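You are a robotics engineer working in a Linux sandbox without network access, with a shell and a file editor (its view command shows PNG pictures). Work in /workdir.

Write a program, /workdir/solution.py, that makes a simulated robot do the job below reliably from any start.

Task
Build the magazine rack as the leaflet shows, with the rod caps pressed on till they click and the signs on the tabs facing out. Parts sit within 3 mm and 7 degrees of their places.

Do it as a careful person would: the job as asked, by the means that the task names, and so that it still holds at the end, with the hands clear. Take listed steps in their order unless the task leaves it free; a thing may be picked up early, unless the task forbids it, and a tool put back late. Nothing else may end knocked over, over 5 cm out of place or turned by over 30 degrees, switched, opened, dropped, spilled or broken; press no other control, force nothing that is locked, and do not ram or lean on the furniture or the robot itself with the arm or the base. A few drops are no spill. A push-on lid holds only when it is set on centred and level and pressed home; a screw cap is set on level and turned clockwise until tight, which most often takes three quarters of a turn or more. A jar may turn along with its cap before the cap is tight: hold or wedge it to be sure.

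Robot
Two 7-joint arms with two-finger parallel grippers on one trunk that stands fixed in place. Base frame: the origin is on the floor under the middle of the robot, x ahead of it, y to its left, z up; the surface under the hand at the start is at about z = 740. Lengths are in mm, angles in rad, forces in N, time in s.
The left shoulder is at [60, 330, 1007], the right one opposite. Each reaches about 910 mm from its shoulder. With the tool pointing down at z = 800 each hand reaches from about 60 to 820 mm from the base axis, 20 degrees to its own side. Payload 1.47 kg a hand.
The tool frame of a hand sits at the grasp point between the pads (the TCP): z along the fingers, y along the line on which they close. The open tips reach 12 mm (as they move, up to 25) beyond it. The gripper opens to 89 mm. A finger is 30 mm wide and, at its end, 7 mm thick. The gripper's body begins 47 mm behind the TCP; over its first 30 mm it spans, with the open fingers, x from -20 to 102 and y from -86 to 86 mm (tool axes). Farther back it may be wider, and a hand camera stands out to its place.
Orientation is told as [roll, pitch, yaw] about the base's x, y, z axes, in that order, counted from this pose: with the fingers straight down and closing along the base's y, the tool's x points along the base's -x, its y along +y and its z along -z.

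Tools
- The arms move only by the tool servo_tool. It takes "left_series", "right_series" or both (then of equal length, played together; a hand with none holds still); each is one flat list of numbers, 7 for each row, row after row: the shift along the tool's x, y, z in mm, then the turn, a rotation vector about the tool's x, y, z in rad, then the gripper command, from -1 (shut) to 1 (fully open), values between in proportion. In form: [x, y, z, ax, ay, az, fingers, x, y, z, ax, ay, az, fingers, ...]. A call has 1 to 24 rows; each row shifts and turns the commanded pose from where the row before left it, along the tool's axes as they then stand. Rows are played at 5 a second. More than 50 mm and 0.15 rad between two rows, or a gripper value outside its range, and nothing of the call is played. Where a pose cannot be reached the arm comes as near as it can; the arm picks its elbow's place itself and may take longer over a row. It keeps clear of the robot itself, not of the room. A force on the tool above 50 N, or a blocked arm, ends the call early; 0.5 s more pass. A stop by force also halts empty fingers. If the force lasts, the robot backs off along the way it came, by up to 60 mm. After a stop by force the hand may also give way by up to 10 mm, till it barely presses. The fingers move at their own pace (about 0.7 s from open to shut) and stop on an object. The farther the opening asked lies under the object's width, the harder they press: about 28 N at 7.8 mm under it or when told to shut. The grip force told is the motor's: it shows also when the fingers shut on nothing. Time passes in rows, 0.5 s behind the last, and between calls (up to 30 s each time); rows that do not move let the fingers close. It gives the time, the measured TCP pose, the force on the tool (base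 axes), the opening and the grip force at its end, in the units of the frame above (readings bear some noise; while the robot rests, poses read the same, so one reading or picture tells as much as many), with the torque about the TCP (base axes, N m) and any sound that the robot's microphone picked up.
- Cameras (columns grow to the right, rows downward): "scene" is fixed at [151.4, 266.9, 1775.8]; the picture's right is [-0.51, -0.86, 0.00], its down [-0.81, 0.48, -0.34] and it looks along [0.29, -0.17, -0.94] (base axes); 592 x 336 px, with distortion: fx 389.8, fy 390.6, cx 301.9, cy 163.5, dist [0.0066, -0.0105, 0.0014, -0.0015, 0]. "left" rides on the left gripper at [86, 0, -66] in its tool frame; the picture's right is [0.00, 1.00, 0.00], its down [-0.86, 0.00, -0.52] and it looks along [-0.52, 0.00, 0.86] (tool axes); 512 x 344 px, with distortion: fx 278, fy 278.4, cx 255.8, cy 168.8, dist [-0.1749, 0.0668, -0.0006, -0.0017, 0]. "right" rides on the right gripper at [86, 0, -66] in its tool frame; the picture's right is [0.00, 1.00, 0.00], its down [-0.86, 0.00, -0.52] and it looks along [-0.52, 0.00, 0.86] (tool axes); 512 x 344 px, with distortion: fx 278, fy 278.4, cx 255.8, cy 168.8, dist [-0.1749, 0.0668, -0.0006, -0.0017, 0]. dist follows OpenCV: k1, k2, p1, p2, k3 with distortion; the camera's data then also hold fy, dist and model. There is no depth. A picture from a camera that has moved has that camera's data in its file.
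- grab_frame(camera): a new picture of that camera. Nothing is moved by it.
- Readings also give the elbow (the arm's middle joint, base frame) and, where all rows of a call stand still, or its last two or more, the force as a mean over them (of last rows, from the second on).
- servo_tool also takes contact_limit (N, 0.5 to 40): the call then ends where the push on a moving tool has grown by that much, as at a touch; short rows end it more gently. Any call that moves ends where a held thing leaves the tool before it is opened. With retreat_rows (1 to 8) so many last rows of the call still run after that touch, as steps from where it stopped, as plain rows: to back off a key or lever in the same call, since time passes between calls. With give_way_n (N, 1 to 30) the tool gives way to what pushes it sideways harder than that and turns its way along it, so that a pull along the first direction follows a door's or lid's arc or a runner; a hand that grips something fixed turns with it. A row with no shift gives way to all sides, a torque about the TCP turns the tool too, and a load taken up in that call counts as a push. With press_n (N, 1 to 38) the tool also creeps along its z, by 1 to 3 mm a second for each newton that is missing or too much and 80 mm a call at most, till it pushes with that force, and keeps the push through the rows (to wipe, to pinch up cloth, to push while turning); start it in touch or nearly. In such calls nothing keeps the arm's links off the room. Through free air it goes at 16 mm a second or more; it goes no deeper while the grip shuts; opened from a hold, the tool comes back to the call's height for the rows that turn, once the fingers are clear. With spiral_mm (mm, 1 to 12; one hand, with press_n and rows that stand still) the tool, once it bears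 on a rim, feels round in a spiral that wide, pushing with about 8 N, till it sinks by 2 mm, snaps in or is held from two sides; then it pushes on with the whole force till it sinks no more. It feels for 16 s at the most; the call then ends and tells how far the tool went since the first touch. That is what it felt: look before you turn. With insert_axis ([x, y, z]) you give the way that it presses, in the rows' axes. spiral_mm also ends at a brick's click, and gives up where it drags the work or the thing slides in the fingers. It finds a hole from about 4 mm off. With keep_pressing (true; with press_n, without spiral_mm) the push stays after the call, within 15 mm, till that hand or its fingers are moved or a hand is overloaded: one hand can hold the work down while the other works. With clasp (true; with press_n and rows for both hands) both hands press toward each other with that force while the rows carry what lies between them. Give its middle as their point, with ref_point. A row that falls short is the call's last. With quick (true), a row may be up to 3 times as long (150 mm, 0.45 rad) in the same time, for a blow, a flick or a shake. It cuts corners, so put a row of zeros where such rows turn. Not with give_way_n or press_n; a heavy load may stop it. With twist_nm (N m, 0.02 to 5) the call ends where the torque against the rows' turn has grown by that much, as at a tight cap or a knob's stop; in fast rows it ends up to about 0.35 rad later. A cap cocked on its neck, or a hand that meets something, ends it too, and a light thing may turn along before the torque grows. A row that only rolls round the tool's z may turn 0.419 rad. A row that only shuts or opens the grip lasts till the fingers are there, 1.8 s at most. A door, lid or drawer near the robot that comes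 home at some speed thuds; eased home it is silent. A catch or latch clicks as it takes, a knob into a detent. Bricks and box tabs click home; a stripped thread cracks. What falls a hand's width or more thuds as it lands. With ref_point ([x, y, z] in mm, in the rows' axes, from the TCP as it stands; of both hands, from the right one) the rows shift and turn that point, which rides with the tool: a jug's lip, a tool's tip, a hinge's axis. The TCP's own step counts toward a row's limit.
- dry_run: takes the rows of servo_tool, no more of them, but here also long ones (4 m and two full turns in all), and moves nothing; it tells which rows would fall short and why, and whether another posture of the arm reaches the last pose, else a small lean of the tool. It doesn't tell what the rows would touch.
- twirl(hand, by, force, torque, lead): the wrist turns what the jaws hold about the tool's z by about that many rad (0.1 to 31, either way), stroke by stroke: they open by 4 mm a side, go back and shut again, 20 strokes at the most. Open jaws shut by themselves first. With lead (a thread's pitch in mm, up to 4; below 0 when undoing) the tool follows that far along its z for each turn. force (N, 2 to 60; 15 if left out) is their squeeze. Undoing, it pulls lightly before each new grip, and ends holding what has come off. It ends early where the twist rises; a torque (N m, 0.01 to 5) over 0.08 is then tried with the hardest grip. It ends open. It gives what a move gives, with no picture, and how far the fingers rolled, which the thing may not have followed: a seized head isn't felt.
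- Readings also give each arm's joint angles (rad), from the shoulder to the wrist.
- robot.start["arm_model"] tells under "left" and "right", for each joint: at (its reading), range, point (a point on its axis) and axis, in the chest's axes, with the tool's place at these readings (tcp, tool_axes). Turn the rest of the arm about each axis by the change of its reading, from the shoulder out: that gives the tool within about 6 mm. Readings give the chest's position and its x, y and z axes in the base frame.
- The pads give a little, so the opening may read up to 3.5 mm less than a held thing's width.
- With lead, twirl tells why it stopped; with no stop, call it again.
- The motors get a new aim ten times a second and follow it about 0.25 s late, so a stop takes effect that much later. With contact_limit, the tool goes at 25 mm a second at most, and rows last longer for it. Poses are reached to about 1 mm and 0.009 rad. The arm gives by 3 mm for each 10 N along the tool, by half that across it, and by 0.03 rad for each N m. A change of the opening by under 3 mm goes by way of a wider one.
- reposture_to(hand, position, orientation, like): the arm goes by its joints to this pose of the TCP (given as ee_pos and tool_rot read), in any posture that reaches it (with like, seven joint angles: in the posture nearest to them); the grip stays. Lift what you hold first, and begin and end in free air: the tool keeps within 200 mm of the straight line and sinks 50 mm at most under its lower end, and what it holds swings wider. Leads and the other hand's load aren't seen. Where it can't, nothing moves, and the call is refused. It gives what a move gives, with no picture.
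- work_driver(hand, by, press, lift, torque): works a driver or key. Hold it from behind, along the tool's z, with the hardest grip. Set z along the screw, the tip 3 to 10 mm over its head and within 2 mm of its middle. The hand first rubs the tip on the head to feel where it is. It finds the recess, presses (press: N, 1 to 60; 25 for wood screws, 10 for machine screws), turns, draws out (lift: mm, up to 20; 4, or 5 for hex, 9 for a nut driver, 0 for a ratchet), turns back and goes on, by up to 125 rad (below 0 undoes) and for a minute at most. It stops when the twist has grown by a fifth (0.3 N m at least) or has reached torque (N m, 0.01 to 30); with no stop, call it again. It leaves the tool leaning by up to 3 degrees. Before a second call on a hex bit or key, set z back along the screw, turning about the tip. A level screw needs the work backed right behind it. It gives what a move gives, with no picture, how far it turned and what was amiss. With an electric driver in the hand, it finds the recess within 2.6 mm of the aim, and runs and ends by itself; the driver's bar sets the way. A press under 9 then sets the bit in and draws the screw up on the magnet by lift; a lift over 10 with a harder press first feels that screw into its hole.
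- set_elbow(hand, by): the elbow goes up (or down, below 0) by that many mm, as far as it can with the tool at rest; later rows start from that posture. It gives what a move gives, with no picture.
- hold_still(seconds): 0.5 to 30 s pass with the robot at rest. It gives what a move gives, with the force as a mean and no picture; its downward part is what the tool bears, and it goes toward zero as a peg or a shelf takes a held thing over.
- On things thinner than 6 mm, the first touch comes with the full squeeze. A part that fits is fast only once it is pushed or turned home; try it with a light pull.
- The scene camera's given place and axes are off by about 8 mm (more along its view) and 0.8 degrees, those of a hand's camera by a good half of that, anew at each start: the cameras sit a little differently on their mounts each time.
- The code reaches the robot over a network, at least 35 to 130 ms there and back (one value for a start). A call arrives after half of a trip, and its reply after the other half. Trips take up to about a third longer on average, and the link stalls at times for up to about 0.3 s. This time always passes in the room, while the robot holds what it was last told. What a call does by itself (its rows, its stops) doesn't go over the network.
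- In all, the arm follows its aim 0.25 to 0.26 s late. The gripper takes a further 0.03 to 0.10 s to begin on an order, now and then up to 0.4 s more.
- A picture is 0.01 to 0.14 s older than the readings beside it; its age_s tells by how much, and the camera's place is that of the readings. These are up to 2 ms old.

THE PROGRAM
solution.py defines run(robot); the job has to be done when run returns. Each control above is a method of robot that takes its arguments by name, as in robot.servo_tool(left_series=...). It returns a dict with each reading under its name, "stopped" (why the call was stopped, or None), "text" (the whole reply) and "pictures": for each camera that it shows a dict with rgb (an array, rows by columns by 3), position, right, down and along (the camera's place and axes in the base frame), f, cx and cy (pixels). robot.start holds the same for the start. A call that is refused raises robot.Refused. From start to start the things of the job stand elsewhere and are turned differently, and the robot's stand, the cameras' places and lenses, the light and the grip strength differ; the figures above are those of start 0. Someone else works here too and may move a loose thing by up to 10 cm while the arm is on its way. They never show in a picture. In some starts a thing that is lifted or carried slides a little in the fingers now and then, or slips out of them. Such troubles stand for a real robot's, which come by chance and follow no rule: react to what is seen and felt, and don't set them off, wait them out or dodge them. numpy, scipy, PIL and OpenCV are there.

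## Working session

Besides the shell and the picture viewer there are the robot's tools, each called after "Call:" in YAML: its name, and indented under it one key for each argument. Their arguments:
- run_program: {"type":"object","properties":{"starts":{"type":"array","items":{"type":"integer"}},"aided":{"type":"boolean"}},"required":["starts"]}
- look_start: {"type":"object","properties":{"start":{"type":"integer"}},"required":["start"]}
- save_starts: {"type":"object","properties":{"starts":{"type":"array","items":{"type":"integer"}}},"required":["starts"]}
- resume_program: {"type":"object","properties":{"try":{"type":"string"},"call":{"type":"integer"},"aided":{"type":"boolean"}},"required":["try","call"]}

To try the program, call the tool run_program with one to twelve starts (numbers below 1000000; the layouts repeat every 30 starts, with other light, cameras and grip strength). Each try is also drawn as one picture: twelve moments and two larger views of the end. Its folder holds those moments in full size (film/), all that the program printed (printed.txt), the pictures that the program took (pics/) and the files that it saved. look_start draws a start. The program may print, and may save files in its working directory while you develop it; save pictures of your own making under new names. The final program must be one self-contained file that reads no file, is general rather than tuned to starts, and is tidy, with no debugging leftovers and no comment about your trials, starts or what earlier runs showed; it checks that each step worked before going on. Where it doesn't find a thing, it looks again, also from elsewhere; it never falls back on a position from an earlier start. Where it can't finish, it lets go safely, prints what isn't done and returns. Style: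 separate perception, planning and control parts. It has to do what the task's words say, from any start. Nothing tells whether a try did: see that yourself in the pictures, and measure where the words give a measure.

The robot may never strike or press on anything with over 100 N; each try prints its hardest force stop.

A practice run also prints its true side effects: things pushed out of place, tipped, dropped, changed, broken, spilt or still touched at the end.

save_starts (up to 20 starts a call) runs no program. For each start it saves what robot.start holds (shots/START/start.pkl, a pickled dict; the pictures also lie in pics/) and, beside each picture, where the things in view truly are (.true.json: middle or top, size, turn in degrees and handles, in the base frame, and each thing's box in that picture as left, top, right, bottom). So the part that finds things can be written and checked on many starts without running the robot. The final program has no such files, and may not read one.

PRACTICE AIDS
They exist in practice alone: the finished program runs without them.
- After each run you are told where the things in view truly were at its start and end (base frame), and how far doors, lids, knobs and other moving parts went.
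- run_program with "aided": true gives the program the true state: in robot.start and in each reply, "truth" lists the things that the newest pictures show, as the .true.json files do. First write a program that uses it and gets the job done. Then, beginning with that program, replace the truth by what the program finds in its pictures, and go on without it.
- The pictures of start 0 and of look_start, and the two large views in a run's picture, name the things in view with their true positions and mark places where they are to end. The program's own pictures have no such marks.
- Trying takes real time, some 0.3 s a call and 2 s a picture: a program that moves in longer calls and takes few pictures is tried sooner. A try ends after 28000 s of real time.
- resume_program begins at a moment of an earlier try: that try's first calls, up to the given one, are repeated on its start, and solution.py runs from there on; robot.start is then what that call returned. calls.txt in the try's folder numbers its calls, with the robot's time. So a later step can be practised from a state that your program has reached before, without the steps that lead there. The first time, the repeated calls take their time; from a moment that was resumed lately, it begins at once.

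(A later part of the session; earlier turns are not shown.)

```bash
cd /workdir; cat src/4_things.py
```

```text
# ---------------------------------------------------------------------------------------------
# Perception: the base and the calibration of the cameras on it
# ---------------------------------------------------------------------------------------------

def slot_rectangles():
    """(x, y, length, width) of the base's slots."""
    return ([(SLOT_X, k * SLOT_PITCH, *SLOT_SIZE) for k in range(-2, 3)]
            + [(TAB_SLOT_X, (k - 1.5) * SLOT_PITCH, *TAB_SLOT_SIZE) for k in range(4)])


def rectangle_outline(x, y, length, width, sense, step):
    pieces = []
    for side in (-1, 1):
        dx, dy = length / 2 - 2, width / 2 - 2
        pieces.append(edge((x - dx, y + side * width / 2, 0), (x + dx, y + side * width / 2, 0),
                           (0, side * sense, 0), step[0]))
        pieces.append(edge((x + side * length / 2, y - dy, 0), (x + side * length / 2, y + dy, 0),
                           (side * sense, 0, 0), step[1]))
    return joined(pieces)


BASE_RIM = rectangle_outline(0, 0, *BASE_SIZE[:2], 1, (12, 8))
BASE_OUTLINE = joined([BASE_RIM, *(rectangle_outline(*slot, -1, (16, 5)) for slot in slot_rectangles())])
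BASE_SHAPE = Shape(lambda eye: BASE_OUTLINE, BRIGHT)


def hidden(points, eye, standing):
    """Which points lie in or behind the plates that stand, each with its pose and a margin for its lean."""
    result = np.zeros(len(points), bool)
    for plate, pose, margin in standing:
        reach = np.array([plate.length / 2 + 2, plate.thickness / 2 + margin])
        box = np.array([(*-reach, -1), (*reach, plate.top_at(plate.length / 4))])
        local = pose.inv() @ points
        shares = (box[:, None] - local) / (pose.inv() @ eye - local + 1e-9)
        enter, leave = shares.min(0).max(1), shares.max(0).min(1)
        result |= (leave > np.maximum(enter, 0)) & (enter < 1)
    return result


def behind(standing, shape, pose):
    """What the standing plates leave to be seen of a shape near this pose."""
    def outline(eye):
        whole = shape.outline(eye)
        return whole.only(~hidden(pose @ whole.points, pose @ eye, standing))
    return Shape(outline, shape.tint)


def relief(grey, valid):
    """Brightness against that of the surroundings, so that shadows count for little."""
    level = np.log(np.maximum(grey, 0) + 10).astype(np.float32)
    weight = valid.astype(np.float32)
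    around = cv2.GaussianBlur(level * weight, (0, 0), 4) / (cv2.GaussianBlur(weight, (0, 0), 4) + 1e-6)
    return np.clip(cv2.GaussianBlur(level, (0, 0), 0.7) - around, -0.3, 0.3) * weight


def base_pattern(yaw, cell):
    """The base as it looks from above when turned so."""
    steps = span(184, cell / 2)
    x, y, _ = (at(yaw=yaw).inv() @ grid(steps, steps)).T
    grey = np.where((np.abs(x) < BASE_SIZE[0] / 2) & (np.abs(y) < BASE_SIZE[1] / 2), 170.0, 80.0)
    for slot_x, slot_y, length, width in slot_rectangles():
        grey[(np.abs(x - slot_x) < length / 2) & (np.abs(y - slot_y) < width / 2)] = 60
    grey = cv2.GaussianBlur(grey.reshape(len(steps), -1), (0, 0), 0.8)[::2, ::2]
    return relief(grey, np.ones_like(grey))


def find_base(view, height=MAT_Z + BASE_SIZE[2]):
    """Searches a whole picture for the base."""
    cell = 2.0
    xs, ys = view.pose.p[0] + span(420, cell), view.pose.p[1] + span(560, cell)
    colours, valid = view.from_above(at(z=height), xs, ys)
    picture = relief(colours @ BRIGHT, valid)
    best = Found(Pose(), -np.inf)
    for yaw in span(45, 1.5):
        pattern = base_pattern(yaw, cell)
        match = cv2.matchTemplate(picture, pattern, cv2.TM_CCORR)
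        row, column = np.array(np.unravel_index(match.argmax(), match.shape)) + len(pattern) // 2
        if match.max() > best.quality:
            best = Found(at(xs[row], ys[column], height, yaw=yaw), match.max())
    return fit([view], BASE_SHAPE, best.pose, (5, 5, 8, 0.5, 0.5, 2))


def refit_base(views, shape, rack):
    """The base near where it stood."""
    return fit(views, shape, rack, (3, 3, 0, 0, 0, 1), reaches=(8, 4, 2.5, 1.5))


def refind_base(views, shape, rack):
    """The base where it stood or, if it fits clearly better there, anywhere around."""
    near = refit_base(views, shape, rack)
    poses = [rack @ at(yaw=yaw) for yaw in span(15, 1.5)]
    candidates = distinct(search(views, shape, poses, grid(span(110, 2.5), span(110, 2.5))), (10, 10, 9), 8)
    far = max((refit_base(views, shape, rough.pose) for rough in candidates), key=lambda found: found.quality)
    return far if far.quality > near.quality + 0.1 else near


def calibrate(views, rack):
    """Finds the cameras' mounting errors and the base's pose from pictures of the base from several sides."""
    cameras = list(dict.fromkeys(view.camera for view in views))
    on_rim = (np.arange(len(BASE_OUTLINE.points)) < len(BASE_RIM.points)).astype(int)
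    level = at(*rack.p, yaw=rack.yaw)
    slack = np.r_[20, 20, 10, 5e-4, 5e-4, 0.05, np.tile([6, 6, 6, 0.01, 0.01, 0.01, 0.4, 0.4], len(cameras))]
    values = np.r_[np.zeros(6), *(np.r_[camera.mount_error, 0, 0] for camera in cameras)]

    def share_of(trial, camera):
        return trial[6:].reshape(-1, 8)[cameras.index(camera)]

    def apply():
        for camera in cameras:
            camera.mount_error = share_of(values, camera)[:6]
        for view in views:
            view.update()

    def misses(trial):
        points = level.nudged(trial) @ BASE_OUTLINE.points
        result = []
        for view, (pixels, normal, found, _) in zip(views, edges):
            own = share_of(trial, view.camera)
            projected = view.project(points, (view.tool @ CAMERA_MOUNT).nudged(own))
            result.append((((projected - pixels) * normal).sum(1) + own[6 + on_rim])[found])
        return np.concatenate(result)

    apply()
    rough = [next(search([view], BASE_SHAPE, [rack], grid(span(14, 1), span(14, 1)))).pose for view in views]
    poses = [fit([view], BASE_SHAPE, pose, (5, 5, 8, 1, 1, 1)).pose for view, pose in zip(views, rough)]
    for reach in (2.5, 2.5, 2, 1.5):
        edges = [nearby_edges(view, BASE_OUTLINE.placed(pose), BRIGHT, reach) for view, pose in zip(views, poses)]
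        for softness in (3, 1, 0.3):
            values = solve(misses, values, slack, softness, worth=150 * len(views))
        apply()
        poses = [level.nudged(values)] * len(views)
    shown = sum(shown.sum() for *_, shown in edges)
    return Found(poses[0], np.sum(np.abs(misses(values)) < 0.7) / max(shown, 1))


# ---------------------------------------------------------------------------------------------
# Perception: the loose parts
# ---------------------------------------------------------------------------------------------

class Colour(NamedTuple):
    hue: float
    hue_slack: float
    least_saturation: float
    tint: tuple

    def matches(self, rgb, leeway=0.0):
        hue, saturation, value = cv2.cvtColor(np.float32(rgb).reshape(1, -1, 3), cv2.COLOR_RGB2HSV)[0].T
        like = np.abs((hue - self.hue + 180) % 360 - 180) < self.hue_slack
        return (like & (saturation > self.least_saturation - leeway) & (value > 15)).reshape(np.shape(rgb)[:-1])


COLOURS = {
    "red": Colour(0, 12, 0.6, (1, -0.6, -0.4)),
    "green": Colour(115, 40, 0.35, (-0.5, 1, -0.5)),
    "pink": Colour(345, 25, 0.27, (0.7, -1, 0.3)),
    "yellow": Colour(44, 14, 0.7, (0.6, 0.4, -1)),
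    "blue": Colour(213, 22, 0.5, (-1, 0, 1)),
    "brown": Colour(18, 9, 0.4, (0.3, -0.3, -0.6)),
}
WOOD = (0.7, 0, -0.7)


def grey_of_mat(views, mat):
    """The colour in which pictures show the grey project board beside the base."""
    beside = mat @ grid(span(150, 20), (-140, -125, 125, 140))
    colours = np.concatenate([view.colours(beside) for view in views])
    colours = colours[colours.sum(1) > 60]
    return np.median(colours / colours.mean(1, keepdims=True), axis=0)


def plate_vertices(plate):
    return np.array([(x, side * plate.thickness / 2, z) for x, z in plate.outline for side in (-1, 1)], float)


def round_vertices(profile):
    turns = np.linspace(0, 2 * np.pi, 20, endpoint=False)
    return np.array([(radius * np.cos(turn), y, radius * np.sin(turn)) for y, radius in profile for turn in turns])


def body_shape(bodies, step, tint=None, shown=None):
    """A thing made of convex bodies; `shown` picks the points of its outline that nothing covers."""
    def outline(eye):
        whole = joined([silhouette(vertices, eye, step) for vertices in bodies])
        return whole.only(shown(*whole.points.T)) if shown else whole
    return Shape(outline, tint)


def top_edge_shape(plate, tint):
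    """The narrow upper face of a standing board, which shows even among other boards."""
    top = plate.outline[2:-2]
    half = plate.thickness / 2
    outline = joined([edge((a[0], side * half, a[1]), (b[0], side * half, b[1]), (0, side, 0), 6)
                      for a, b in zip(top, top[1:]) for side in (-1, 1)])
    return Shape(lambda eye: outline, tint)


def face_shape(plate, step, with_rim=False):
    """The face of a flat part that is turned toward the eye, and if asked the rim where that shows."""
    corners = np.insert(np.array(plate.outline, float), 1, 0, axis=1)

    def outline(eye):
        near = np.array([0, np.sign(eye[1]) * plate.thickness / 2, 0])
        pieces = []
        for a, b in zip(corners, np.roll(corners, -1, 0)):
            outward = unit(np.cross((0, 1, 0), b - a))
            pieces.append(edge(a + near, b + near, outward, step))
            if with_rim and unit(eye - (a + b) / 2) @ outward > 0.5:
                pieces.append(edge(a - near, b - near, -unit(near), step))
        return joined(pieces)
    return Shape(outline)


def distinct(candidates, apart, count):
    """The first few of the candidates that do not lie on an earlier one."""
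    kept = []
    for candidate in candidates:
        if all((np.abs(other.pose.step_to(candidate.pose)[:3]) > apart).any() for other in kept):
            kept.append(candidate)
            if len(kept) == count:
                break
    return kept


def colour_spots(view, colour, plane):
    """Where patches of a colour lie on a plane, in its frame; the purest and largest come first."""
    for leeway in (0, 0.1, 0.2):
        mask = cv2.morphologyEx(np.uint8(colour.matches(view.rgb, leeway)) * view.free, cv2.MORPH_OPEN, np.ones((3, 3)))
        _, _, sizes, centres = cv2.connectedComponentsWithStats(mask)
        areas = sizes[:, cv2.CC_STAT_AREA]
        yield from (view.on_plane(centres[k], plane) for k in np.argsort(-areas) if k and 30 < areas[k] < 5000)


def best_fits(views, shape, candidates, slack):
    fits = [fit(views, shape, candidate.pose, slack) for candidate in candidates]
    for f in fits: note('cand', P6(f.pose), round(f.quality, 2))
    return sorted((found for found in fits if found.quality > GOOD_FIT), key=lambda found: -found.quality)


def find_boards(views, mat, part):
    """Boards that stand on the project board, left of the base."""
    near = BASE_SIZE[1] / 2 + 10
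    shifts = grid(span(96, 8), np.arange(near, near + 350))
    candidates = distinct(search(views, part.at_rest, [mat], shifts), (300, 15, 9), 4)
    return best_fits(views, part.at_rest, candidates, (3, 2, 1, 0, 0, 1))


def find_rods(views, mat, part):
    """Rods that lie on their rests, right of the base."""
    shifts = grid(span(170, 2), span(90, 3) - BASE_SIZE[1] / 2 - ROD_LENGTH - 70, [ROD_REST])
    candidates = distinct(search(views, part.at_rest, [mat], shifts), (15, 300, 9), 3)
    return best_fits(views, part.at_rest, candidates, (2, 3, 1, 0.5, 0, 1))


def find_coloured(views, mat, part):
    """Small parts of one colour that lie or stand on the project board, right of the base."""
    level = mat @ at(z=part.height)
    spots = [Found(level @ Pose(spot), 1) for view in views for spot in colour_spots(view, part.colour, level)
             if -550 < spot[1] < -BASE_SIZE[1] / 2 - 15 and abs(spot[0]) < 220]
    candidates = []
    for spot, _ in distinct(spots, (8, 8, 9), 6):
        poses = [spot @ at(yaw=part.yaw + turn) @ Pose(-part.middle) for turn in span(10, 10)]
        candidates.append(next(search(views, part.at_rest, poses, grid(span(12, 1), span(12, 1)))))
    return best_fits(views, part.at_rest, distinct(candidates, (10, 10, 9), 4), (2, 2, 0.5, 0.5, 0, 4))


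def find_carried(view, part, guess):
    """A part between the fingers, where it may have slid and turned."""
    pads = part.grasp @ at(z=tip_reach(part.width) - 8)
    poses = [guess @ pads @ at(pitch=turn) @ pads.inv() for turn in part.turns]
    rough = next(search([view], part.carried, poses, part.slides))
    fits = (fit([view], part.carried, pose, part.play, reaches=(6, 4, 2.5, 1.5)) for pose in (guess, rough.pose))
    unmoved, moved = fits
    note('   carried', P6(guess.inv() @ unmoved.pose), round(unmoved.quality, 2), P6(guess.inv() @ moved.pose), round(moved.quality, 2))
    return moved if moved.quality > unmoved.quality + 0.05 else unmoved


def sign_pattern(view, poses):
    """The sign on a tab's face for each of its poses, freed of the picture's brightness and contrast."""
    xs, zs = span(10.5, 0.7), SIGN_Z + span(11.2, 0.7)
    face = grid(xs, [TAB.thickness / 2], zs)
    pixels = view.project(np.array([pose @ face for pose in poses]))
    pattern = np.log(view.sample(view.rgb @ LUMA, pixels) + 10).reshape(len(poses), len(xs), len(zs))
    pattern = ndimage.gaussian_filter(pattern, (0, 0.7, 0.7)) - ndimage.gaussian_filter(pattern, (0, 2, 2))
    return unit(pattern.reshape(len(poses), -1))


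def follow_sign(view, sign, guess):
    """A tab between the fingers, by its sign as it looked when the tab was taken."""
    def moved(x, y, z, roll):
        return guess @ at(x, y, z + SIGN_Z, roll=roll) @ at(z=-SIGN_Z)

    def patterns(trials):
        return sign_pattern(view, [moved(*trial) for trial in trials])

    trials = np.insert(grid(span(4, 0.8), np.arange(-14, 4, 0.7), span(12, 4)), 0, 0, axis=1)
    best = trials[np.argmax(patterns(trials) @ sign)]
    reluctance = np.diag([1e-2, 2e-3, 4e-4, 2e-3])
    for _ in range(12):
        slopes = (patterns(best + 0.25 * np.eye(4)) - patterns(best - 0.25 * np.eye(4))) / 0.5
        best = best + np.linalg.solve(slopes @ slopes.T + reluctance,
                                      slopes @ (sign - patterns([best])[0]) - reluctance @ best)
    return Found(moved(*best), patterns([best])[0] @ sign)


def find_along(views, shape, place, reach):
    """A part of the rack that may have shifted across the boards."""
    rough = next(search(views, shape, [place], grid([0], span(reach, 0.5))))
    return fit(views, shape, rough.pose, (0.5, 2, 0.5, 0, 0, 0.3))
```

```bash
cd /workdir; cat src/4b_strays.py src/5_plan.py
```

```text
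# ---------------------------------------------------------------------------------------------
# Perception: parts that are out of their places
# ---------------------------------------------------------------------------------------------

SKIN = 3.0                         # things are known by their cores, which lie so far under their surfaces


def plate_core(plate):
    points = filled((SKIN - plate.length / 2, 0, SKIN), (plate.length / 2 - SKIN, 0, plate.height - SKIN), 3)
    return points[points[:, 2] <= plate.top_at(points[:, 0]) - SKIN]


def round_core(profile):
    ys, radii = np.transpose(profile)
    points = filled((-radii.max(), ys[0] + SKIN, -radii.max()), (radii.max(), ys[-1] - SKIN, radii.max()), 2)
    return points[np.hypot(points[:, 0], points[:, 2]) <= np.interp(points[:, 1], ys, radii) - SKIN + 0.5]


def box_core(x, y, length, width, height):
    reach = np.array([length, width]) / 2 - SKIN
    return filled((*((x, y) - reach), SKIN), (*((x, y) + reach), height - SKIN), 3)


class Scene:
    """What is known to stand on the table; `things` are parts with their poses."""

    def __init__(self, mat, rack, things):
        self.mat = mat
        self.standing = [(part.plate, pose, 0) for part, pose in things if part.plate]
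        base = box_core(0, 0, *BASE_SIZE) - BASE_SIZE[2] * UP
        for x, y, length, width in slot_rectangles():
            base = base[(np.abs(base[:, :2] - (x, y)) > (length / 2 + SKIN, width / 2 + SKIN)).any(1)]
        holders = np.concatenate([box_core(*holder) for holder in HOLDERS])
        self.cores = KDTree(np.concatenate([rack @ base, mat @ holders, *(pose @ part.core for part, pose in things)]))

    def height_over_ground(self, points):
        local = self.mat.inv() @ points
        on_mat = (np.abs(local[:, :2]) < np.array(MAT_SIZE) / 2 + SKIN).all(1)
        return local[:, 2] + np.where(on_mat, 0, MAT_Z - TABLE_Z)

    def clearance(self, balls):
        """The least gap between balls and the things, the ground, the leaflet or what lies off the board's ends."""
        centres, radii = balls[:, :3], balls[:, 3]
        x, y, z = (self.mat.inv() @ centres).T
        gaps = [self.cores.query(centres, distance_upper_bound=80)[0] - SKIN, self.height_over_ground(centres),
                np.maximum(240 - x, z - 250), np.maximum(480 - np.abs(y), z - 110)]
        return (np.min(gaps, axis=0) - radii).min()

    def free_spot(self):
        """The point of the project board, right of the base, that has most room around it."""
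        spots = self.mat @ grid(span(100, 10), span(70, 10) - 265, [8])
        return spots[self.cores.query(spots)[0].argmax()] - 8 * UP

    def has_room_for(self, core):
        """Whether a thing can lie there without being in or through another."""
        inside = (self.cores.query(core, distance_upper_bound=9)[0] < 3.3) | (self.height_over_ground(core) < -2)
        return inside.mean() < 0.015


def edge_volume(views, frame, ranges):
    """For each point of a grid, how well the pictures agree that an edge runs through it along x."""
    points = frame @ grid(*ranges)
    total = count = 0
    for view in views:
        right, down = view.slopes(None)
        along = unit(np.subtract(*view.project(frame @ grid((-100, 100), [(frame.inv() @ view.pose.p)[1]]))))
        across, lengthwise = (np.linalg.norm(right * u + down * v, axis=-1) for u, v in (along[::-1] * (1, -1), along))
        strength = np.float32(np.maximum(across - lengthwise, 0))
        pixels = view.project(points)
        shown = view.shows(pixels)
        total, count = total + shown * view.sample(strength / (strength + 0.06), pixels), count + shown
    return (total / np.maximum(count, 3)).reshape([len(values) for values in ranges])


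def toppled_poses(views, mat, plate):
    """Poses of a board across the table for which its upper and lower rim lie on edges; the best come first."""
    cell, margin = 2.0, 95
    xs, ys, zs = span(90, 15), span(650, cell), np.arange(-50, 250, cell)
    volume = np.float32(ndimage.maximum_filter(edge_volume(views, mat, (xs, ys, zs)), (1, 3, 3)))
    rims = np.array([(x, 0, z) for x in xs for z in (0, plate.top_at(x))])
    weights = np.tile((1, 2), len(xs))
    rolls, places = span(98, 2), np.arange(len(ys) - 2 * margin)
    turns = list(product(span(5, 2.5), span(19.5, 1.5)))
    scores, poses = [], []
    for roll in rolls:
        sums = np.zeros((len(turns), len(places), 24), np.float32)
        for total, (pitch, yaw) in zip(sums, turns):
            cells = np.round(at(0, 0, 0, roll, pitch, yaw) @ rims / cell).astype(int) + (0, margin, 25)
            for k, (_, y, z) in enumerate(cells):
                total += weights[k] * volume[k // 2, y:y + len(places), z:z + 24]
        turn, height = np.divmod(sums.transpose(1, 0, 2).reshape(len(places), -1).argmax(1), 24)
        scores.append(sums[turn, places, height])
        poses.append([(SLOT_X / 2, ys[margin + k], cell * height[k], roll, *turns[turn[k]]) for k in places])
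    scores = np.array(scores)
    peaks = np.argwhere(scores == ndimage.maximum_filter(scores, (3, 5)))
    return (mat @ at(*poses[roll][place]) for roll, place in peaks[np.argsort(-scores[tuple(peaks.T)])])


def plain_face(views, scene, pose):
    """The share of a board's face, as far as it shows, that looks like wood and is free of edges."""
    face = pose @ grid((-80, -65, -50, 50, 65, 80), [0], np.arange(12, 112, 2))
    standing = [(plate, place, 5) for plate, place, _ in scene.standing]
    plain = []
    for view in views:
        if abs(unit(view.pose.p - face.mean(0)) @ pose.axes[:, 1]) > 0.3:
            pixels = view.project(face[~hidden(face, view.pose.p, standing)])
            pixels = pixels[view.shows(pixels)]
            red, _, blue = view.sample(view.rgb, pixels).T
            plain += list((view.sample(view.steepness, pixels) < 0.1) & (red > 1.12 * blue))
    return np.mean(plain) if len(plain) > 40 else 0.0


def find_stray_board(views, scene, part):
    """A board that leans or lies on other things, or stands where it should not."""
    def possible(pose):
        return scene.has_room_for(pose @ part.core[::7]) and plain_face(views, scene, pose) > 0.8

    fits = []
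    for pose in islice(filter(possible, islice(toppled_poses(views, scene.mat, part.plate), 400)), 12):
        near, shape = nearest_views(views, pose @ part.middle, 7), behind(scene.standing, part.whole, pose)
        pose = next(search(near, shape, [pose], grid(span(60, 1.5), (-2, 0, 2)))).pose
        for _ in range(2):
            pose, quality = fit(near, behind(scene.standing, part.whole, pose), pose, (3, 3, 3, 3, 2, 2))
        if possible(pose):
            fits.append(Found(pose, quality * plain_face(near, scene, pose)))
        note('   stray', P6(scene.mat.inv() @ pose), round(quality, 2), round(plain_face(near, scene, pose), 2), possible(pose))
    return max(fits, key=lambda found: found.quality, default=Found(None, 0))


def nearest_views(views, point, count):
    return sorted(views, key=lambda view: np.linalg.norm((view.pose.p - point)[:2]))[:count]


def colour_crossings(views, scene, colour):
    """Patches of a colour that belong to nothing known, by where the most lines of sight to them meet."""
    rays = [(k, view.pose.p, unit(scene.mat @ spot - view.pose.p))
            for k, view in enumerate(views) for spot in islice(colour_spots(view, colour, scene.mat), 20)]
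    if not rays:
        return []
    owners, eyes, ways = map(np.array, zip(*rays))
    flats = np.eye(3) - ways[:, :, None] * ways[:, None]
    spots = []
    for pair in np.argwhere(np.triu(ways @ ways.T < 0.98) & (owners[:, None] != owners)):
        point = np.linalg.solve(flats[pair].sum(0), np.einsum("nij,nj->i", flats[pair], eyes[pair]))
        misses = np.linalg.norm(np.cross(point - eyes, ways), axis=1)
        if misses[pair].max() < 3 and -5 < scene.height_over_ground(point[None])[0] < 190:
            spots.append(Found(Pose(point), len(set(owners[misses < 4])) - misses[pair].max() / 10))
    spots = distinct(sorted(spots, key=lambda spot: -spot.quality), (20, 20, 40), 30)
    return [spot.pose.p for spot in spots
            if scene.cores.query(spot.pose.p)[0] > 3.5 and abs((scene.mat.inv() @ spot.pose.p)[0]) < 230]


def find_stray_at(views, scene, part, spot):
    """A small part whose coloured patch is at this spot, however it lies."""
    def shape_at(pose):
        return behind(scene.standing, part.whole, pose)

    poses = [Pose(spot) @ attitude @ Pose(-part.middle) for attitude in part.attitudes()]
    shifts = grid(span(4.5, 1.5), span(4.5, 1.5), span(2, 2))
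    rough = []
    for pose in poses:
        scores = np.mean([edge_strength(view, shape_at(pose), pose, shifts) for view in views], axis=0)
        rough.append(Found(pose.shifted(shifts[scores.argmax()]), scores.max()))
    rough.sort(key=lambda found: -found.quality)
    fits = [fit(views, shape_at(pose), pose, (3, 3, 3, 12, 12, 12)) for pose, _ in rough[:8]]
    best = max(fits, key=lambda found: found.quality)
    if part.reversal:
        fits = [fit(views, shape_at(pose), pose, (1, 1, 1, 3, 3, 3), reaches=(2.5, 1.5))
                for pose in (best.pose, best.pose @ part.reversal)]
        note('   reversal', [round(f.quality, 2) for f in fits])
        best = max(fits, key=lambda found: found.quality)
    note('   stray', P6(scene.mat.inv() @ best.pose), round(best.quality, 2))
    return Found(sign_side(views, best.pose), best.quality) if part.plate else best


def sign_side(views, tab):
    """The pose of a tab that has been found by its outline, turned so that its sign is on the right face."""
    view = max(views, key=lambda view: abs(unit(view.pose.p - tab.p) @ tab.axes[:, 1]))
    if (view.pose.p - tab.p) @ tab.axes[:, 1] < 0:
        tab = tab @ at(yaw=180)
    colours = view.colours(tab @ grid(span(12, 1), [TAB.thickness / 2], SIGN_Z + span(12, 1)))
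    shares = colours / (colours.sum(1, keepdims=True) + 1)
    note('   sign', np.linalg.norm(shares.std(0)).round(3))
    return tab if np.linalg.norm(shares.std(0)) > 0.02 else tab @ at(yaw=180)



def leaning(views, part, seated):
    """The pose of a board in its slot, where it has some play; None if its top is not to be seen."""
    found = find_along(views, part.at_rest, seated, 19)
    lean = seated.step_to(found.pose)[1] / part.plate.height
    return seated.nudged((0, 0, 0, -lean, 0, 0)) if found.quality > FAIR_FIT else None


def find_stray(views, scene, part):
    """The pose of such a part that is not among the things known; None if there is none to be seen."""
    if part.is_board:
        finds = [find_stray_board(views, scene, part)]
    else:
        finds = (find_stray_at(nearest_views(views, spot, 5), scene, part, spot)
                 for spot in colour_crossings(views, scene, part.colour)[:4])
    return next((found.pose for found in finds if found.quality > 0.5), None)


def take_stock(views, mat, rack, built, doubted):
    """All parts with their poses, and those among them that are neither in the rack nor in their holders.

    Parts of the doubted kind are taken for strays wherever they are.
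    """
    seen, unseen, strays = [], [], []
    for part, place in built:
        pose = leaning(nearest_views(views, rack @ place.p, 3), part, rack @ place) if part.is_board else rack @ place
        (seen if pose else unseen).append((part, pose or rack @ place))

    def lacking(kind):
        return kind.count - sum(part is kind for part, _ in seen + unseen + strays)

    for part in KIT:
        if lacking(part) and part is not doubted:
            near = nearest_views(views, mat @ (0, 260 if part.is_board else -260, 0), 3)
            seen += [(part, found.pose) for found in part.finder(near, mat, part)[:lacking(part)]]
    for part in KIT:
        while lacking(part) and (pose := find_stray(views, Scene(mat, rack, seen + strays), part)):
            strays.append((part, pose))
        if lacking(part): note('   lacking', part.name, lacking(part))
    return seen + unseen + strays, strays


# ---------------------------------------------------------------------------------------------
# Planning: poses of the tool, grasps and places
# ---------------------------------------------------------------------------------------------

SHOULDERS = {"left": np.array([60.0, 330.0]), "right": np.array([60.0, -330.0])}
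CAMERA_DIP = 58.8                  # how far the camera looks below the level when the fingers point down
DIP = 4.5                          # how deep a tilted plate's corner goes into its slot at first
BOARD_DEPTH = 19.5                 # how far the fingers reach down over a board: to the end boards' handle holes
DEPTH_SLACK = 3.5                  # off that by more, a board is gripped afresh
PRESSED_IN = 0.6                   # how much lower a corner reads than the face on which it has stopped


def tool_at(place, yaw, lean=0.0):
    """Fingers down, with the camera looking toward the yaw; a lean swings both that way."""
    return at(*place, pitch=-lean, yaw=yaw) @ FINGERS_DOWN


def viewpoint(target, apart, yaw, dip):
    """The tool's pose from which its camera looks at a point."""
    axes = (tool_at((0, 0, 0), yaw, CAMERA_DIP - dip) @ CAMERA_MOUNT).axes
    return Pose(np.array(target) - apart * axes[:, 2], axes) @ CAMERA_MOUNT.inv()


def upright_posture(side, tool):
    """Rough joint angles for a pose, with the elbow over the line from the shoulder to the hand."""
    dx, dy = tool.p[:2] - SHOULDERS[side]
    sense = 1 if side == "right" else -1
    azimuth = np.arctan2(dy, dx)
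    wrist = (sense * (azimuth - np.radians(tool.yaw))) % (2 * np.pi) - np.pi
    return [float(sense * azimuth), 0.0, 0.0, 2.0, 0.0, 1.1, float(wrist)]


def pinch(point, yaw, lean, width, depth):
    """The tool's pose in which the shut fingers' tips reach so far past a point."""
    return tool_at(point, yaw, lean) @ at(z=depth - tip_reach(width))


class Part(NamedTuple):
    """How a kind of part is found and taken."""
    name: str
    count: int
    core: np.ndarray
    finder: Callable
    lookouts: list                 # sets of viewpoints in the rack's frame, to be tried in turn
    at_rest: Shape
    carried: Shape
    whole: Shape
    grasp: Pose                    # the tool in the part's frame
    width: float                   # between the fingers
    opening: float
    middle: np.ndarray             # of its coloured patch, in its frame
    attitudes: Callable = None     # the ways in which it may come to lie,
    reversal: Pose = None          # a half turn that hardly changes its outline,
    symmetries: tuple = (Pose(),)  # and the turns that change nothing
    slides: np.ndarray = None      # the shifts that it may make between the pads,
    turns: tuple = (0,)            # its turns there,
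    play: tuple = None             # and the slack for fitting it there
    plate: Plate = None
    colour: Colour = None
    height: float = 0.0            # of its middle over the project board, when it is in its holder
    yaw: float = 0.0

    @property
    def is_board(self):
        return self.plate in (DIVIDER, END_BOARD)


DOWNWARD = grid(zs=np.arange(-14, 3.1, 0.5))
ROLLED = tuple(at(pitch=turn) for turn in range(0, 360, 15))


def plate_attitudes():
    leans = [Pose(), *(at(roll=lean, yaw=yaw) for lean in (22, 45, 68, 90) for yaw in range(0, 360, 30))]
    return [lean @ at(roll=90) @ at(pitch=turn) for lean in leans for turn in range(0, 180, 15)]


def board_part(plate, count, tint):
    lookouts = [[viewpoint((x, y, 110), apart, 180, 80) for y in ys]
                for x, apart, ys in ((0, 270, (170, 260, 350)), (30, 300, (400, 300, 200)))]
    return Part(plate.name, count, plate_core(plate), find_boards, lookouts,
                at_rest=top_edge_shape(plate, tint), carried=face_shape(plate, 6), whole=face_shape(plate, 8, True),
                grasp=pinch((0, 0, plate.height), 180, 0, plate.thickness, BOARD_DEPTH),
                width=plate.thickness, opening=22, middle=plate.height / 2 * UP, symmetries=(Pose(), at(yaw=180)),
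                slides=grid(span(15, 1.5), [0], span(21, 1.5)), turns=span(12, 0.75), play=(2, 0.3, 2, 0.2, 1, 0.1),
                plate=plate)


def rod_part():
    bodies = [round_vertices(ROD_SHAFT), round_vertices(ROD_HEAD)]
    lookouts = [[viewpoint((70, -275, 0), 250, 90, 75)],
                [viewpoint((0, -300, 0), 330, 90, 80), viewpoint((60, -300, 0), 330, 130, 70)]]
    return Part("rod", 2, np.r_[round_core(ROD_SHAFT), round_core(ROD_HEAD)], find_rods, lookouts,
                at_rest=body_shape(bodies, 4, WOOD), whole=body_shape(bodies, 3),
                carried=body_shape(bodies, 3, None, lambda x, y, z: (y > 80) | (np.hypot(x, z) > 5)),
                grasp=pinch((0, -18.5, 0), 90, 25, 22, 9), width=22, opening=40,
                middle=np.array([0, -10.0, 0]), symmetries=ROLLED,
                attitudes=lambda: [at(roll=rise, yaw=yaw) for rise in (-2.5, 2, 7) for yaw in range(0, 360, 2)],
                slides=DOWNWARD, turns=span(12, 0.75), play=(0.1, 0.1, 1.5, 2, 0, 1), colour=COLOURS["brown"])


def cap_part():
    red = COLOURS["red"]
    body = [round_vertices(CAP_BODY)]
    lookouts = [[viewpoint((-20, -260, 0), 240, 270, 55)], [viewpoint((20, -250, 0), 320, 250, 60)]]
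    return Part("rod cap", 2, round_core(CAP_BODY), find_coloured, lookouts,
                at_rest=body_shape(body, 2, red.tint), carried=body_shape(body, 2), whole=body_shape(body, 2, red.tint),
                grasp=pinch((0, 16.5, 0), 270, 8, 22, 3.8), width=22, opening=40,
                middle=np.array([0, 11.0, 0]), symmetries=ROLLED, reversal=at(y=22, yaw=180),
                attitudes=lambda: [at(roll=90), *(at(yaw=yaw) for yaw in range(0, 180, 10))],
                slides=DOWNWARD, play=(0.5, 1.5, 1.5, 0.5, 0, 1), colour=red, height=11)


def tab_part(name):
    colour = COLOURS[name]
    body = [plate_vertices(TAB)]
    lookouts = [[viewpoint((-105, -250, 0), 270, 0, 66)], [viewpoint((-90, -240, 0), 340, -25, 68)]]
    return Part(f"{name} tab", 1, plate_core(TAB), find_coloured, lookouts,
                at_rest=body_shape(body, 2, colour.tint, lambda x, y, z: z > 12), carried=None,
                whole=body_shape(body, 2, colour.tint),
                grasp=pinch((0, 6, TAB.height), -90, 13, TAB.length, 22), width=TAB.length, opening=48,
                middle=24 * UP, attitudes=plate_attitudes, reversal=at(z=TAB.height, pitch=180),
                plate=TAB, colour=colour, height=24, yaw=90)


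def squared_by_pads(part, held):
    """The pads centre a part and set it square; it keeps only its shift and its turn in their plane."""
    return Pose().nudged(Pose().step_to(held @ part.grasp) * (1, 0, 1, 0, 1, 0)) @ part.grasp.inv()


DIVIDER_PART = board_part(DIVIDER, len(DIVIDER_SLOTS), BRIGHT)
END_BOARD_PART = board_part(END_BOARD, len(END_BOARD_SLOTS), None)
ROD_PART = rod_part()
CAP_PART = cap_part()
TAB_PARTS = [tab_part(colour) for colour in TABS_FROM_LEFT]
KIT = [DIVIDER_PART, END_BOARD_PART, ROD_PART, CAP_PART, *TAB_PARTS]
HEAD_END = body_shape([round_vertices(ROD_HEAD)], 2, None, lambda x, y, z: y < -5)
CAP_END = body_shape([round_vertices(CAP_BODY)], 2, CAP_PART.colour.tint, lambda x, y, z: y > 8)

# (target on the rack, distance, yaw, dip)
CALIBRATION_SIGHTS = {
    "left": (((30, -50, 0), 300, 180, 58), ((-50, 50, 0), 270, 180, 85), ((0, 0, 0), 330, 270, 85),
             ((0, 30, 0), 330, 235, 55), ((0, -30, 0), 330, 115, 70)),
    "right": (((0, 0, 0), 330, 170, 85), ((50, -50, 0), 300, 130, 60), ((-50, -50, 0), 290, 90, 74),
              ((0, 0, 0), 330, 90, 45)),
}
OVER_ALL = END_BOARD.height + 45   # with the TCP so high over the base, a hand and a small part clear every board
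CLEAR_OF_RACK = -210.0             # and right of this y they pass beside it
INSPECTION = at(SLOT_X, 2 * SLOT_PITCH, END_BOARD.height - 5)
INSPECTOR = viewpoint((SLOT_X, 30, 120), 420, 90, 40)
WATCH_POST = viewpoint((SLOT_X, -100, 40), 320, 90, 75)
TOP_VIEW, LEFT_VIEW, RIGHT_VIEW = (viewpoint((SLOT_X, y, 100), 300, 180, 85) for y in (40, 115, -115))
PARKING = {"left": tool_at((0, 230, 290), 180), "right": tool_at((0, -400, 290), 90)}
# The boards hide most of the base from above; these places show its rim.
BASE_FROM_RIGHT = [INSPECTOR, viewpoint((-30, -100, 0), 420, 90, 62)]
BASE_FROM_FRONT = [viewpoint((-130, -40, 0), 330, 0, 66), viewpoint((-130, 30, 0), 380, 0, 72)]
LANE_X, LANE_Z = -144.0, 80.0      # the TCP carries tabs along here, low in front of the boards
# From here the hands can go on with a part that they have got back.
RESUMING = {**PARKING, "tabs": tool_at((-140, -200, 300), 0)}


def board_slot(index):
    return at(SLOT_X, index * SLOT_PITCH)


def tab_slot(index):
    """Counted from the left; a tab's y axis points out of its sign."""
    return at(TAB_SLOT_X, (1.5 - index) * SLOT_PITCH, yaw=90)


def seated(slot):
    return slot @ at(z=-SLOT_DEPTH)


def rod_place(end):
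    """At the near (-1) or far (1) end of the boards."""
    return at(SLOT_X + end * HOLE_X, min(END_BOARD_SLOTS) * SLOT_PITCH - END_BOARD.thickness / 2, HOLE_Z - SLOT_DEPTH)


def cap_place(rod):
    return rod @ at(y=ROD_LENGTH - CAP_BORE_DEPTH)


def clear_of_rack(part, pose):
    """Whether a rod or a cap is out of the boards and off the rods."""
    tip = pose @ (0, ROD_LENGTH if part is ROD_PART else 0, 0)
    return tip[2] > HOLE_Z + 10 or not rod_place(1).p[1] < tip[1] < rod_place(1).p[1] + ROD_LENGTH + 3


def tilted_in(slot, plate, inset, across, lift, tilt):
    """A plate with one lower corner dipped into its slot, when the lift is 0; it tilts about the slot's rim."""
    rim = np.array([-plate.length / 2, 0, DIP])
    return slot @ at(rim[0] + inset, across, lift, pitch=-tilt) @ Pose(-rim)


def next_try(misses):
    """Where across a slot to try, given the places at which the plate stood on the rim."""
    spots = span(5, 0.1)
    belief = (1 + (spots / 0.8) ** 2) ** -1.5
    for miss in misses:
        belief *= 1 - 0.8 * np.exp(-0.5 * ((spots - miss) / 0.55) ** 2)
    return spots[ndimage.gaussian_filter1d(belief, 6).argmax()]


def route(start, end):
    """The corners of a way in the rack's frame: up, across and down. Right of the rack it may stay lower."""
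    def raised(pose, height=None):
        return pose.shifted(UP * max(0.0, (height or (OVER_ALL if pose.p[1] > CLEAR_OF_RACK else 110)) - pose.p[2]))

    up, down = raised(start), raised(end)
    if (up.p[1] > CLEAR_OF_RACK) == (down.p[1] > CLEAR_OF_RACK):
        return [up, down, end]
    border = up.nudged(up.step_to(down) * (CLEAR_OF_RACK - up.p[1]) / (down.p[1] - up.p[1]))
    return [up, raised(border, OVER_ALL), down, end]


def lane(start, end):
    """The corners of a tab's way in the rack's frame: up, out to the front, along the rack and down."""
    return [Pose((*start.p[:2], max(start.p[2], LANE_Z)), start.axes),
            Pose((LANE_X, start.p[1], max(start.p[2], LANE_Z)), end.axes),
            *(Pose((LANE_X, pose.p[1], LANE_Z), end.axes) for pose in (start, end)), end]


def is_in_place(part, pose, place):
    """Whether a plate has dropped into its own slot; a tab may still need to be pressed home."""
    steps = (np.abs((place @ symmetry).step_to(pose)) for symmetry in part.symmetries)
    return part.plate and any((step < (3, 3, 2 if part.is_board else 8, 0.16, 0.12, 0.15)).all() for step in steps)
```

```bash
cd /workdir; cat src/5b_rescue.py src/6_control.py
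```

```text
# ---------------------------------------------------------------------------------------------
# Planning: getting back a part that is out of its place
# ---------------------------------------------------------------------------------------------

STANDOFF = 45.0                    # from so far a hand comes along its fingers
FREE_HEIGHT = 175.0                # nothing stands higher over the base
RETREATS = {"left": tool_at((400, 600, TABLE_Z + 340), 180), "right": tool_at((450, -600, TABLE_Z + 340), 90)}
SURVEYS = {side: [viewpoint((-30, y, 0), 380, 180, 70) if k % 2 else viewpoint((-40, y, 0), 400, 180, 90)
                  for k, y in enumerate(ys)]
           for side, ys in (("left", range(420, -61, -80)), ("right", range(-140, -381, -80)))}
FRONT_SURVEY = [viewpoint((-125, y, 0), 320, 0, 72) for y in range(-350, 71, 70)]


def balls(low, high, radius):
    """Balls (x, y, z, radius) that fill a box."""
    centres = filled(np.add(low, radius), np.subtract(high, radius), 1.3 * radius)
    return np.c_[centres, np.full(len(centres), radius)]


@cache
def hand_balls(gap):
    """The fingers, the gripper's body, its camera and the wrist, in the tool's frame."""
    tip, half = tip_reach(gap), gap / 2
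    finger = np.concatenate([balls((-15.5, half, tip - 16), (15.5, half + 6.5, tip), 3.25),
                             balls((-15.5, half, tip - 46), (15.5, half + 12.5, tip - 12), 6.25),
                             balls((-18, half, tip - 66), (18, half + 28, tip - 42), 11),
                             balls((-18, half, tip - 90), (18, half + 50, tip - 58), 14)])
    return np.concatenate([finger, finger * (1, -1, 1, 1),
                           balls((-31, -55, -160), (38, 55, -43), 15), balls((-60, -22, -127), (-20, 22, -80), 14),
                           balls((25, -25, -133), (113, 25, -55), 16), balls((-62, -62, -400), (62, 62, -160), 62)])


def hand_at(tool, gap):
    hand = hand_balls(round(gap))
    return np.c_[tool @ hand[:, :3], hand[:, 3]]


def attitude_of(side, tool):
    """A tool's tilt from the vertical, its heading as the wrist must count it, and the wrist's turn."""
    axis = tool.axes[:, 2]
    tilt = unit(np.cross(axis, UP)) * np.arccos(np.clip(-axis[2], -1, 1))
    heading = Pose(axes=rotation(-tilt) @ tool.axes @ FINGERS_DOWN.axes).yaw
    dx, dy = (tool.p - 200 * axis)[:2] - SHOULDERS[side]
    azimuth = np.degrees(np.arctan2(dy, dx))
    wrist = (heading - azimuth) % 360
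    return tilt, azimuth + wrist, wrist - 180


def high_way(side, start, end, load, floor):
    """Poses from over the start to over the end, with the hand and the points of its load above a floor."""
    first, last = (np.r_[tool.p, *attitude_of(side, tool)[:2]] for tool in (start, end))
    way = []
    for values in np.linspace(first, last, 9):
        tool = Pose(values[:3], rotation(values[3:6])) @ tool_at((0, 0, 0), values[6])
        hand = hand_at(tool, 40)
        lowest = np.r_[hand[:, 2] - hand[:, 3], (tool @ load)[:, 2]].min()
        way.append(tool.shifted(max(0.0, floor - lowest) * UP))
    return way


class Pick(NamedTuple):
    """A way to take a part: the tool in the part's frame as it comes and once it has shut."""
    tool: Pose
    grasp: Pose
    width: float
    opening: float
    cost: float = 0.0
    grounded: bool = False         # whether the finger tips go down to what the part lies on


def usual_picks(part):
    for symmetry, lift, opening in product(part.symmetries, (0, 3, 6), (part.opening, part.width + 7)):
        grasp = symmetry @ part.grasp @ at(z=-lift)
        yield Pick(grasp, grasp, part.width, opening, lift / 6 + (opening < part.opening) - 1)


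def rim_picks(plate, scoops=span(50, 16.7), depths=(BOARD_DEPTH, 12, 7), plays=(8, 3.5)):
    """Pads on both faces of a board. One that lies flat is scooped: the fingers come at an angle to it."""
    spots = [spot for x in span(90, 45) for spot in ((x, plate.top_at(x), 0), (x, 0, 180))]
    spots += [(side * plate.length / 2, z, side * 90) for side in (-1, 1) for z in (30, 60, 90)]
    half = plate.thickness / 2
    for (x, z, inward), slant, flip in product(spots, span(50, 25), (180, 0)):
        rim = at(x, 0, z, pitch=inward + slant) @ tool_at((0, 0, 0), flip)
        lever = np.hypot(x, z - plate.height / 2)
        for scoop, depth, play in product(np.radians(scoops), depths, plays):
            sine, cosine = abs(np.sin(scoop)), np.cos(scoop)
            near = half * cosine + play + 15 * abs(np.tan(np.radians(slant))) * sine
            far = (half + play + depth * sine) / cosine
            shift = (0, np.sign(scoop) * (far - near) / 2, depth - tip_reach(near + far))
            yield Pick(rim.nudged((0, 0, 0, scoop, 0, 0)) @ Pose(shift), rim @ Pose((0, 0, depth - tip_reach(0))),
                       plate.thickness, near + far,
                       3 * abs(scoop) + (BOARD_DEPTH - depth) / 5 + abs(slant) / 40 + (8 - play) / 4 + lever / 80)


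def flat_picks(plate):
    """Pads on two opposite edges of a small plate that lies flat, with a corner of each down to the ground."""
    for face, turn, corner, lean, flip in product((0, 180), (0, 90, 180, 270), (-6, 5, 15), (0, 15, 30), (0, 180)):
        width = plate.height if turn % 180 else plate.length
        flat = at(z=plate.height / 2, yaw=face) @ at(roll=-90) @ at(yaw=turn + 90)
        pads = flat @ at(corner, 0, 0.6 - plate.thickness / 2, pitch=lean) @ at(x=-15)
        grasp = pads @ pinch((0, 0, 0), flip, 0, width, 0)
        yield Pick(grasp, grasp, width, width + 13, lean / 10 + (corner != 15) / 2, grounded=True)


def picks_of(part):
    return [*usual_picks(part), *(rim_picks(part.plate) if part.is_board else flat_picks(TAB) if part.plate else ())]


def usual_hold(part, grasp):
    """The part's pose in the tool's frame if the grasp is much like its usual one, else None."""
    for symmetry in part.symmetries:
        usual = symmetry @ part.grasp
        if distance(usual, grasp) < 14 and np.abs(usual.axes - grasp.axes).max() < 0.1:
            return grasp.inv() @ symmetry
    return None


def hands_apart(first, second, margin):
    """Whether two hands can hold a part at once, both from above."""
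    if not 35 < angle_between(first.grasp.axes[:, 2], second.grasp.axes[:, 2]) < 160:
        return False
    one, other = (np.r_[hand_at(pick.grasp, pick.opening), hand_at(pick.grasp, pick.width)] for pick in (first, second))
    return (distance_matrix(one[:, :3], other[:, :3]) - one[:, 3:] - other[:, 3]).min() > margin


def final_takes(part, pick):
    """The usual grasps in which the other hand can take a part over."""
    grasps = [symmetry @ part.grasp @ at(z=-2 if part.is_board else -4) for symmetry in part.symmetries]
    takes = [Pick(grasp, grasp, part.width, 40 if part.is_board else 46) for grasp in grasps]
    return [take for take in takes if part.plate and hands_apart(pick, take, 12 if part.is_board else 5)]


def passing_takes(part, pick):
    """The grasps in which the other hand can take a board over so as to give it back in the usual one."""
    def awkwardness(take):
        angles = [angle_between(take.grasp.axes[:, 2], other.axes[:, 2]) for other in (pick.grasp, part.grasp)]
        return take.cost + sum(abs(angle - 70) for angle in angles) / 30

    takes = sorted(rim_picks(part.plate, [0], [BOARD_DEPTH + 2], [17]) if part.is_board else (), key=awkwardness)
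    return islice((take for take in takes if hands_apart(pick, take, 12) and final_takes(part, take)), 6)


def meeting_place(left_grasp, right_grasp, point, yaw):
    """The pose of a part that both hands hold from above, each from its own side."""
    left, right = left_grasp.axes[:, 2], right_grasp.axes[:, 2]
    y, z = unit(right - left), -unit(left + right)
    return at(*point, yaw=yaw) @ Pose((left_grasp.p + right_grasp.p) / 2, np.c_[np.cross(y, z), y, z]).inv()


def room_to_come(scene, tool, gap):
    """The least room that a hand has on its way down and then along its fingers to a pose."""
    before = tool @ Pose((0, 0, -STANDOFF))
    poses = [*(tool @ Pose((0, 0, -back)) for back in (3, 12, 26)), *(before.shifted(k * UP) for k in range(0, 150, 20))]
    room = np.inf
    for pose in poses:
        room = min(room, scene.clearance(hand_at(pose, gap)))
        if room < 1:
            break
    return room


def ranked_picks(scene, part, pose, worker):
    """The ways to take a stray part, as (cost, side of the hand, pick); the easiest come first."""
    options = []
    for pick in picks_of(part):
        tool = pose @ pick.tool
        tilt = angle_between(tool.axes[:, 2], -UP)
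        if tilt < 80:
            options.append((pick.cost + tilt / 45, pick))
    roomy = ((cost + max(0.0, 5 - room) / 2, pick) for cost, pick in sorted(options, key=lambda option: option[0])
             if (room := room_to_come(scene, pose @ pick.tool, pick.opening)) > 1)
    ranked = []
    for cost, pick in islice(roomy, 60):
        for side in SHOULDERS:
            if side == worker:
                passing = 0 if usual_hold(part, pick.grasp) else 3
            else:
                passing = 1.5 if final_takes(part, pick) else np.inf if part.is_board else 3
            wrist = abs(attitude_of(side, pose @ pick.tool)[2])
            if wrist < 160 and passing < np.inf:
                ranked.append((cost + passing + (wrist / 140) ** 4, side, pick))
    return sorted(ranked, key=lambda option: option[0])


# ---------------------------------------------------------------------------------------------
# Control: the hands
# ---------------------------------------------------------------------------------------------

MAX_ROWS = 24


class Link:
    """The robot, with its hands, its newest readings and the sounds that it has heard."""

    def __init__(self, robot):
        self.robot = robot
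        self.readings = dict(robot.start)
        self.sounds = ""
        self.hands = Hand(self, "left"), Hand(self, "right")

    def call(self, tool, **arguments):
        try:
            reply = getattr(self.robot, tool)(**arguments)
        except self.robot.Refused as refusal:
            raise Trouble(f"the robot refused {tool}: {refusal}") from refusal
        self.readings.update(reply)
        self.sounds += str(reply.get("heard") or "")
        return reply

    def play(self, moves, **options):
        """Runs one hand or both through poses, one to a row. Tells why they were stopped, if they were."""
        for first in range(0, max(map(len, moves.values())), MAX_ROWS):
            ways = {hand: [hand.aim, *stations[first:first + MAX_ROWS]] for hand, stations in moves.items()}
            series = {f"{hand.side}_series": hand.rows(way) for hand, way in ways.items()}
            stopped = self.call("servo_tool", **series, **options)["stopped"]
            if not stopped and any(distance(hand.pose, way[-1]) > 15 for hand, way in ways.items()):
                stopped = "out of reach"
            for hand, way in ways.items():
                hand.aim = nearest_on(way, hand.pose) if stopped else way[-1]
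            for hand in self.hands:
                hand.check_load(stopped)
            if stopped:
                return stopped
        return None

    def together(self, targets, rows, **options):
        """Moves both hands at once, each in a straight line."""
        return self.play({hand: between(hand.aim, target, rows) for hand, target in targets.items()}, **options)


def between(start, end, count):
    way = start.step_to(end)
    return [start.nudged(way * (k + 1) / count) for k in range(count)]


def nearest_on(way, tool):
    """The commanded pose after a stop: it lies on the rows' line, as far along as the tool got."""
    behind = way[0].shifted(10 * unit(way[0].p - way[1].p))
    line = [pose for a, b in zip([behind, *way], way) for pose in between(a, b, int(10 * distance(a, b)) + 5)]
    nearest = min(line, key=lambda pose: distance(pose, tool))
    return nearest if distance(nearest, tool) < 4 else tool


class Load:
    """A part between the fingers."""

    def __init__(self, part, held, home=None):
        self.part = part
        self.held = held           # its pose in the tool's frame
        self.home = home           # where it stood in its holder, if it came from there
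        self.sign = None           # the pattern on it, if it is a tab


class Hand:
    """One arm with its gripper and camera."""

    def __init__(self, link, side):
        self.link, self.side = link, side
        self.camera = Camera()
        self.aim = self.pose
        self.opening = FULL_GAP
        self.load = None

    def reading(self, name):
        return self.link.readings[f"{self.side}_{name}"]

    @property
    def pose(self):
        return at(*self.reading("ee_pos"), *np.degrees(self.reading("tool_rot"))) @ FINGERS_DOWN

    @property
    def gap(self):
        return self.reading("finger_gap")

    def holds(self, part):
        return -3.5 < self.gap - part.width < 2

    def check_load(self, stopped):
        told = f"({self.side} hand): the held thing left" in (stopped or "")
        if self.load and not self.opening and (told or not self.holds(self.load.part)):
            part, self.load = self.load.part, None
            self.open_to(part.opening)
            self.open_to(part.opening)
            raise Lost(f"the {part.name} has left the fingers")

    @property
    def load_pose(self):
        return self.pose @ self.load.held

    def bringing(self, place):
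        """The tool's pose that brings the load to a place."""
        return place @ self.load.held.inv()

    def look(self):
        picture = self.link.call("grab_frame", camera=self.side)["pictures"][self.side]
        return View(picture, self.camera, self.pose, self.gap)

    def rows(self, way):
        grip = 2 * self.opening / FULL_GAP - 1
        return [float(value) for a, b in zip(way, way[1:]) for value in (*a.step_to(b), grip)]

    def _stations(self, waypoints, step, most=np.inf):
        stations = []
        for start, end in zip((self.aim, *waypoints), waypoints):
            turn = np.linalg.norm(start.step_to(end)[3:])
            count = max(distance(start, end) / step, turn / min(0.14, step / 150))
            stations += between(start, end, int(min(most, np.ceil(count - 1e-3))))
        return stations or [self.aim]

    def reaches(self, waypoints):
        reply = self.link.call("dry_run", **{f"{self.side}_series": self.rows([self.aim, *waypoints])})
        return "every row is in reach" in reply["text"]

    def go(self, *waypoints, step=40, rest=0):
        """Moves through free air in straight lines, by `step` mm a row.

        The tool scatters about its commanded pose, so each arrival corrects only a share of what it is off.
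        """
        stopped = self.link.play({self: self._stations(waypoints, step) + [waypoints[-1]] * rest})
        if stopped:
            raise Trouble(f"the {self.side} hand did not get through: {stopped}")
        self.aim = self.aim.nudged(0.35 * self.aim.step_to(self.pose))

    def close_in(self, target, way, distances):
        """Goes to a pose in stages, from a direction, to arrive more exactly."""
        for apart in (*distances, 0):
            self.go(target.shifted(apart * np.asarray(way)), step=20)

    def feel(self, target, limit, step, **options):
        """Moves until the push on the hand has grown by the limit. Tells whether it met something."""
        return bool(self.link.play({self: self._stations([target], step, MAX_ROWS)}, contact_limit=limit, **options))

    def load_points(self):
        """Some points of the load, in the tool's frame."""
        return self.load.held @ self.load.part.core[::11] if self.load else np.zeros((0, 3))

    def open_to(self, opening, rest=2):
        self.opening = opening
        self.link.play({self: [self.aim] * rest})

    def swing_to(self, target):
        """Goes to a pose by the joints and takes a posture with the elbow up."""
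        angles = Rotation.from_matrix(target.axes @ FINGERS_DOWN.axes).as_euler("xyz")
        reply = self.link.call("reposture_to", hand=self.side, position=target.p.tolist(),
                               orientation=angles.tolist(), like=upright_posture(self.side, target))
        self.aim = self.pose
        if reply["stopped"]:
            raise Trouble(f"the {self.side} arm was stopped: {reply['stopped']}")
```

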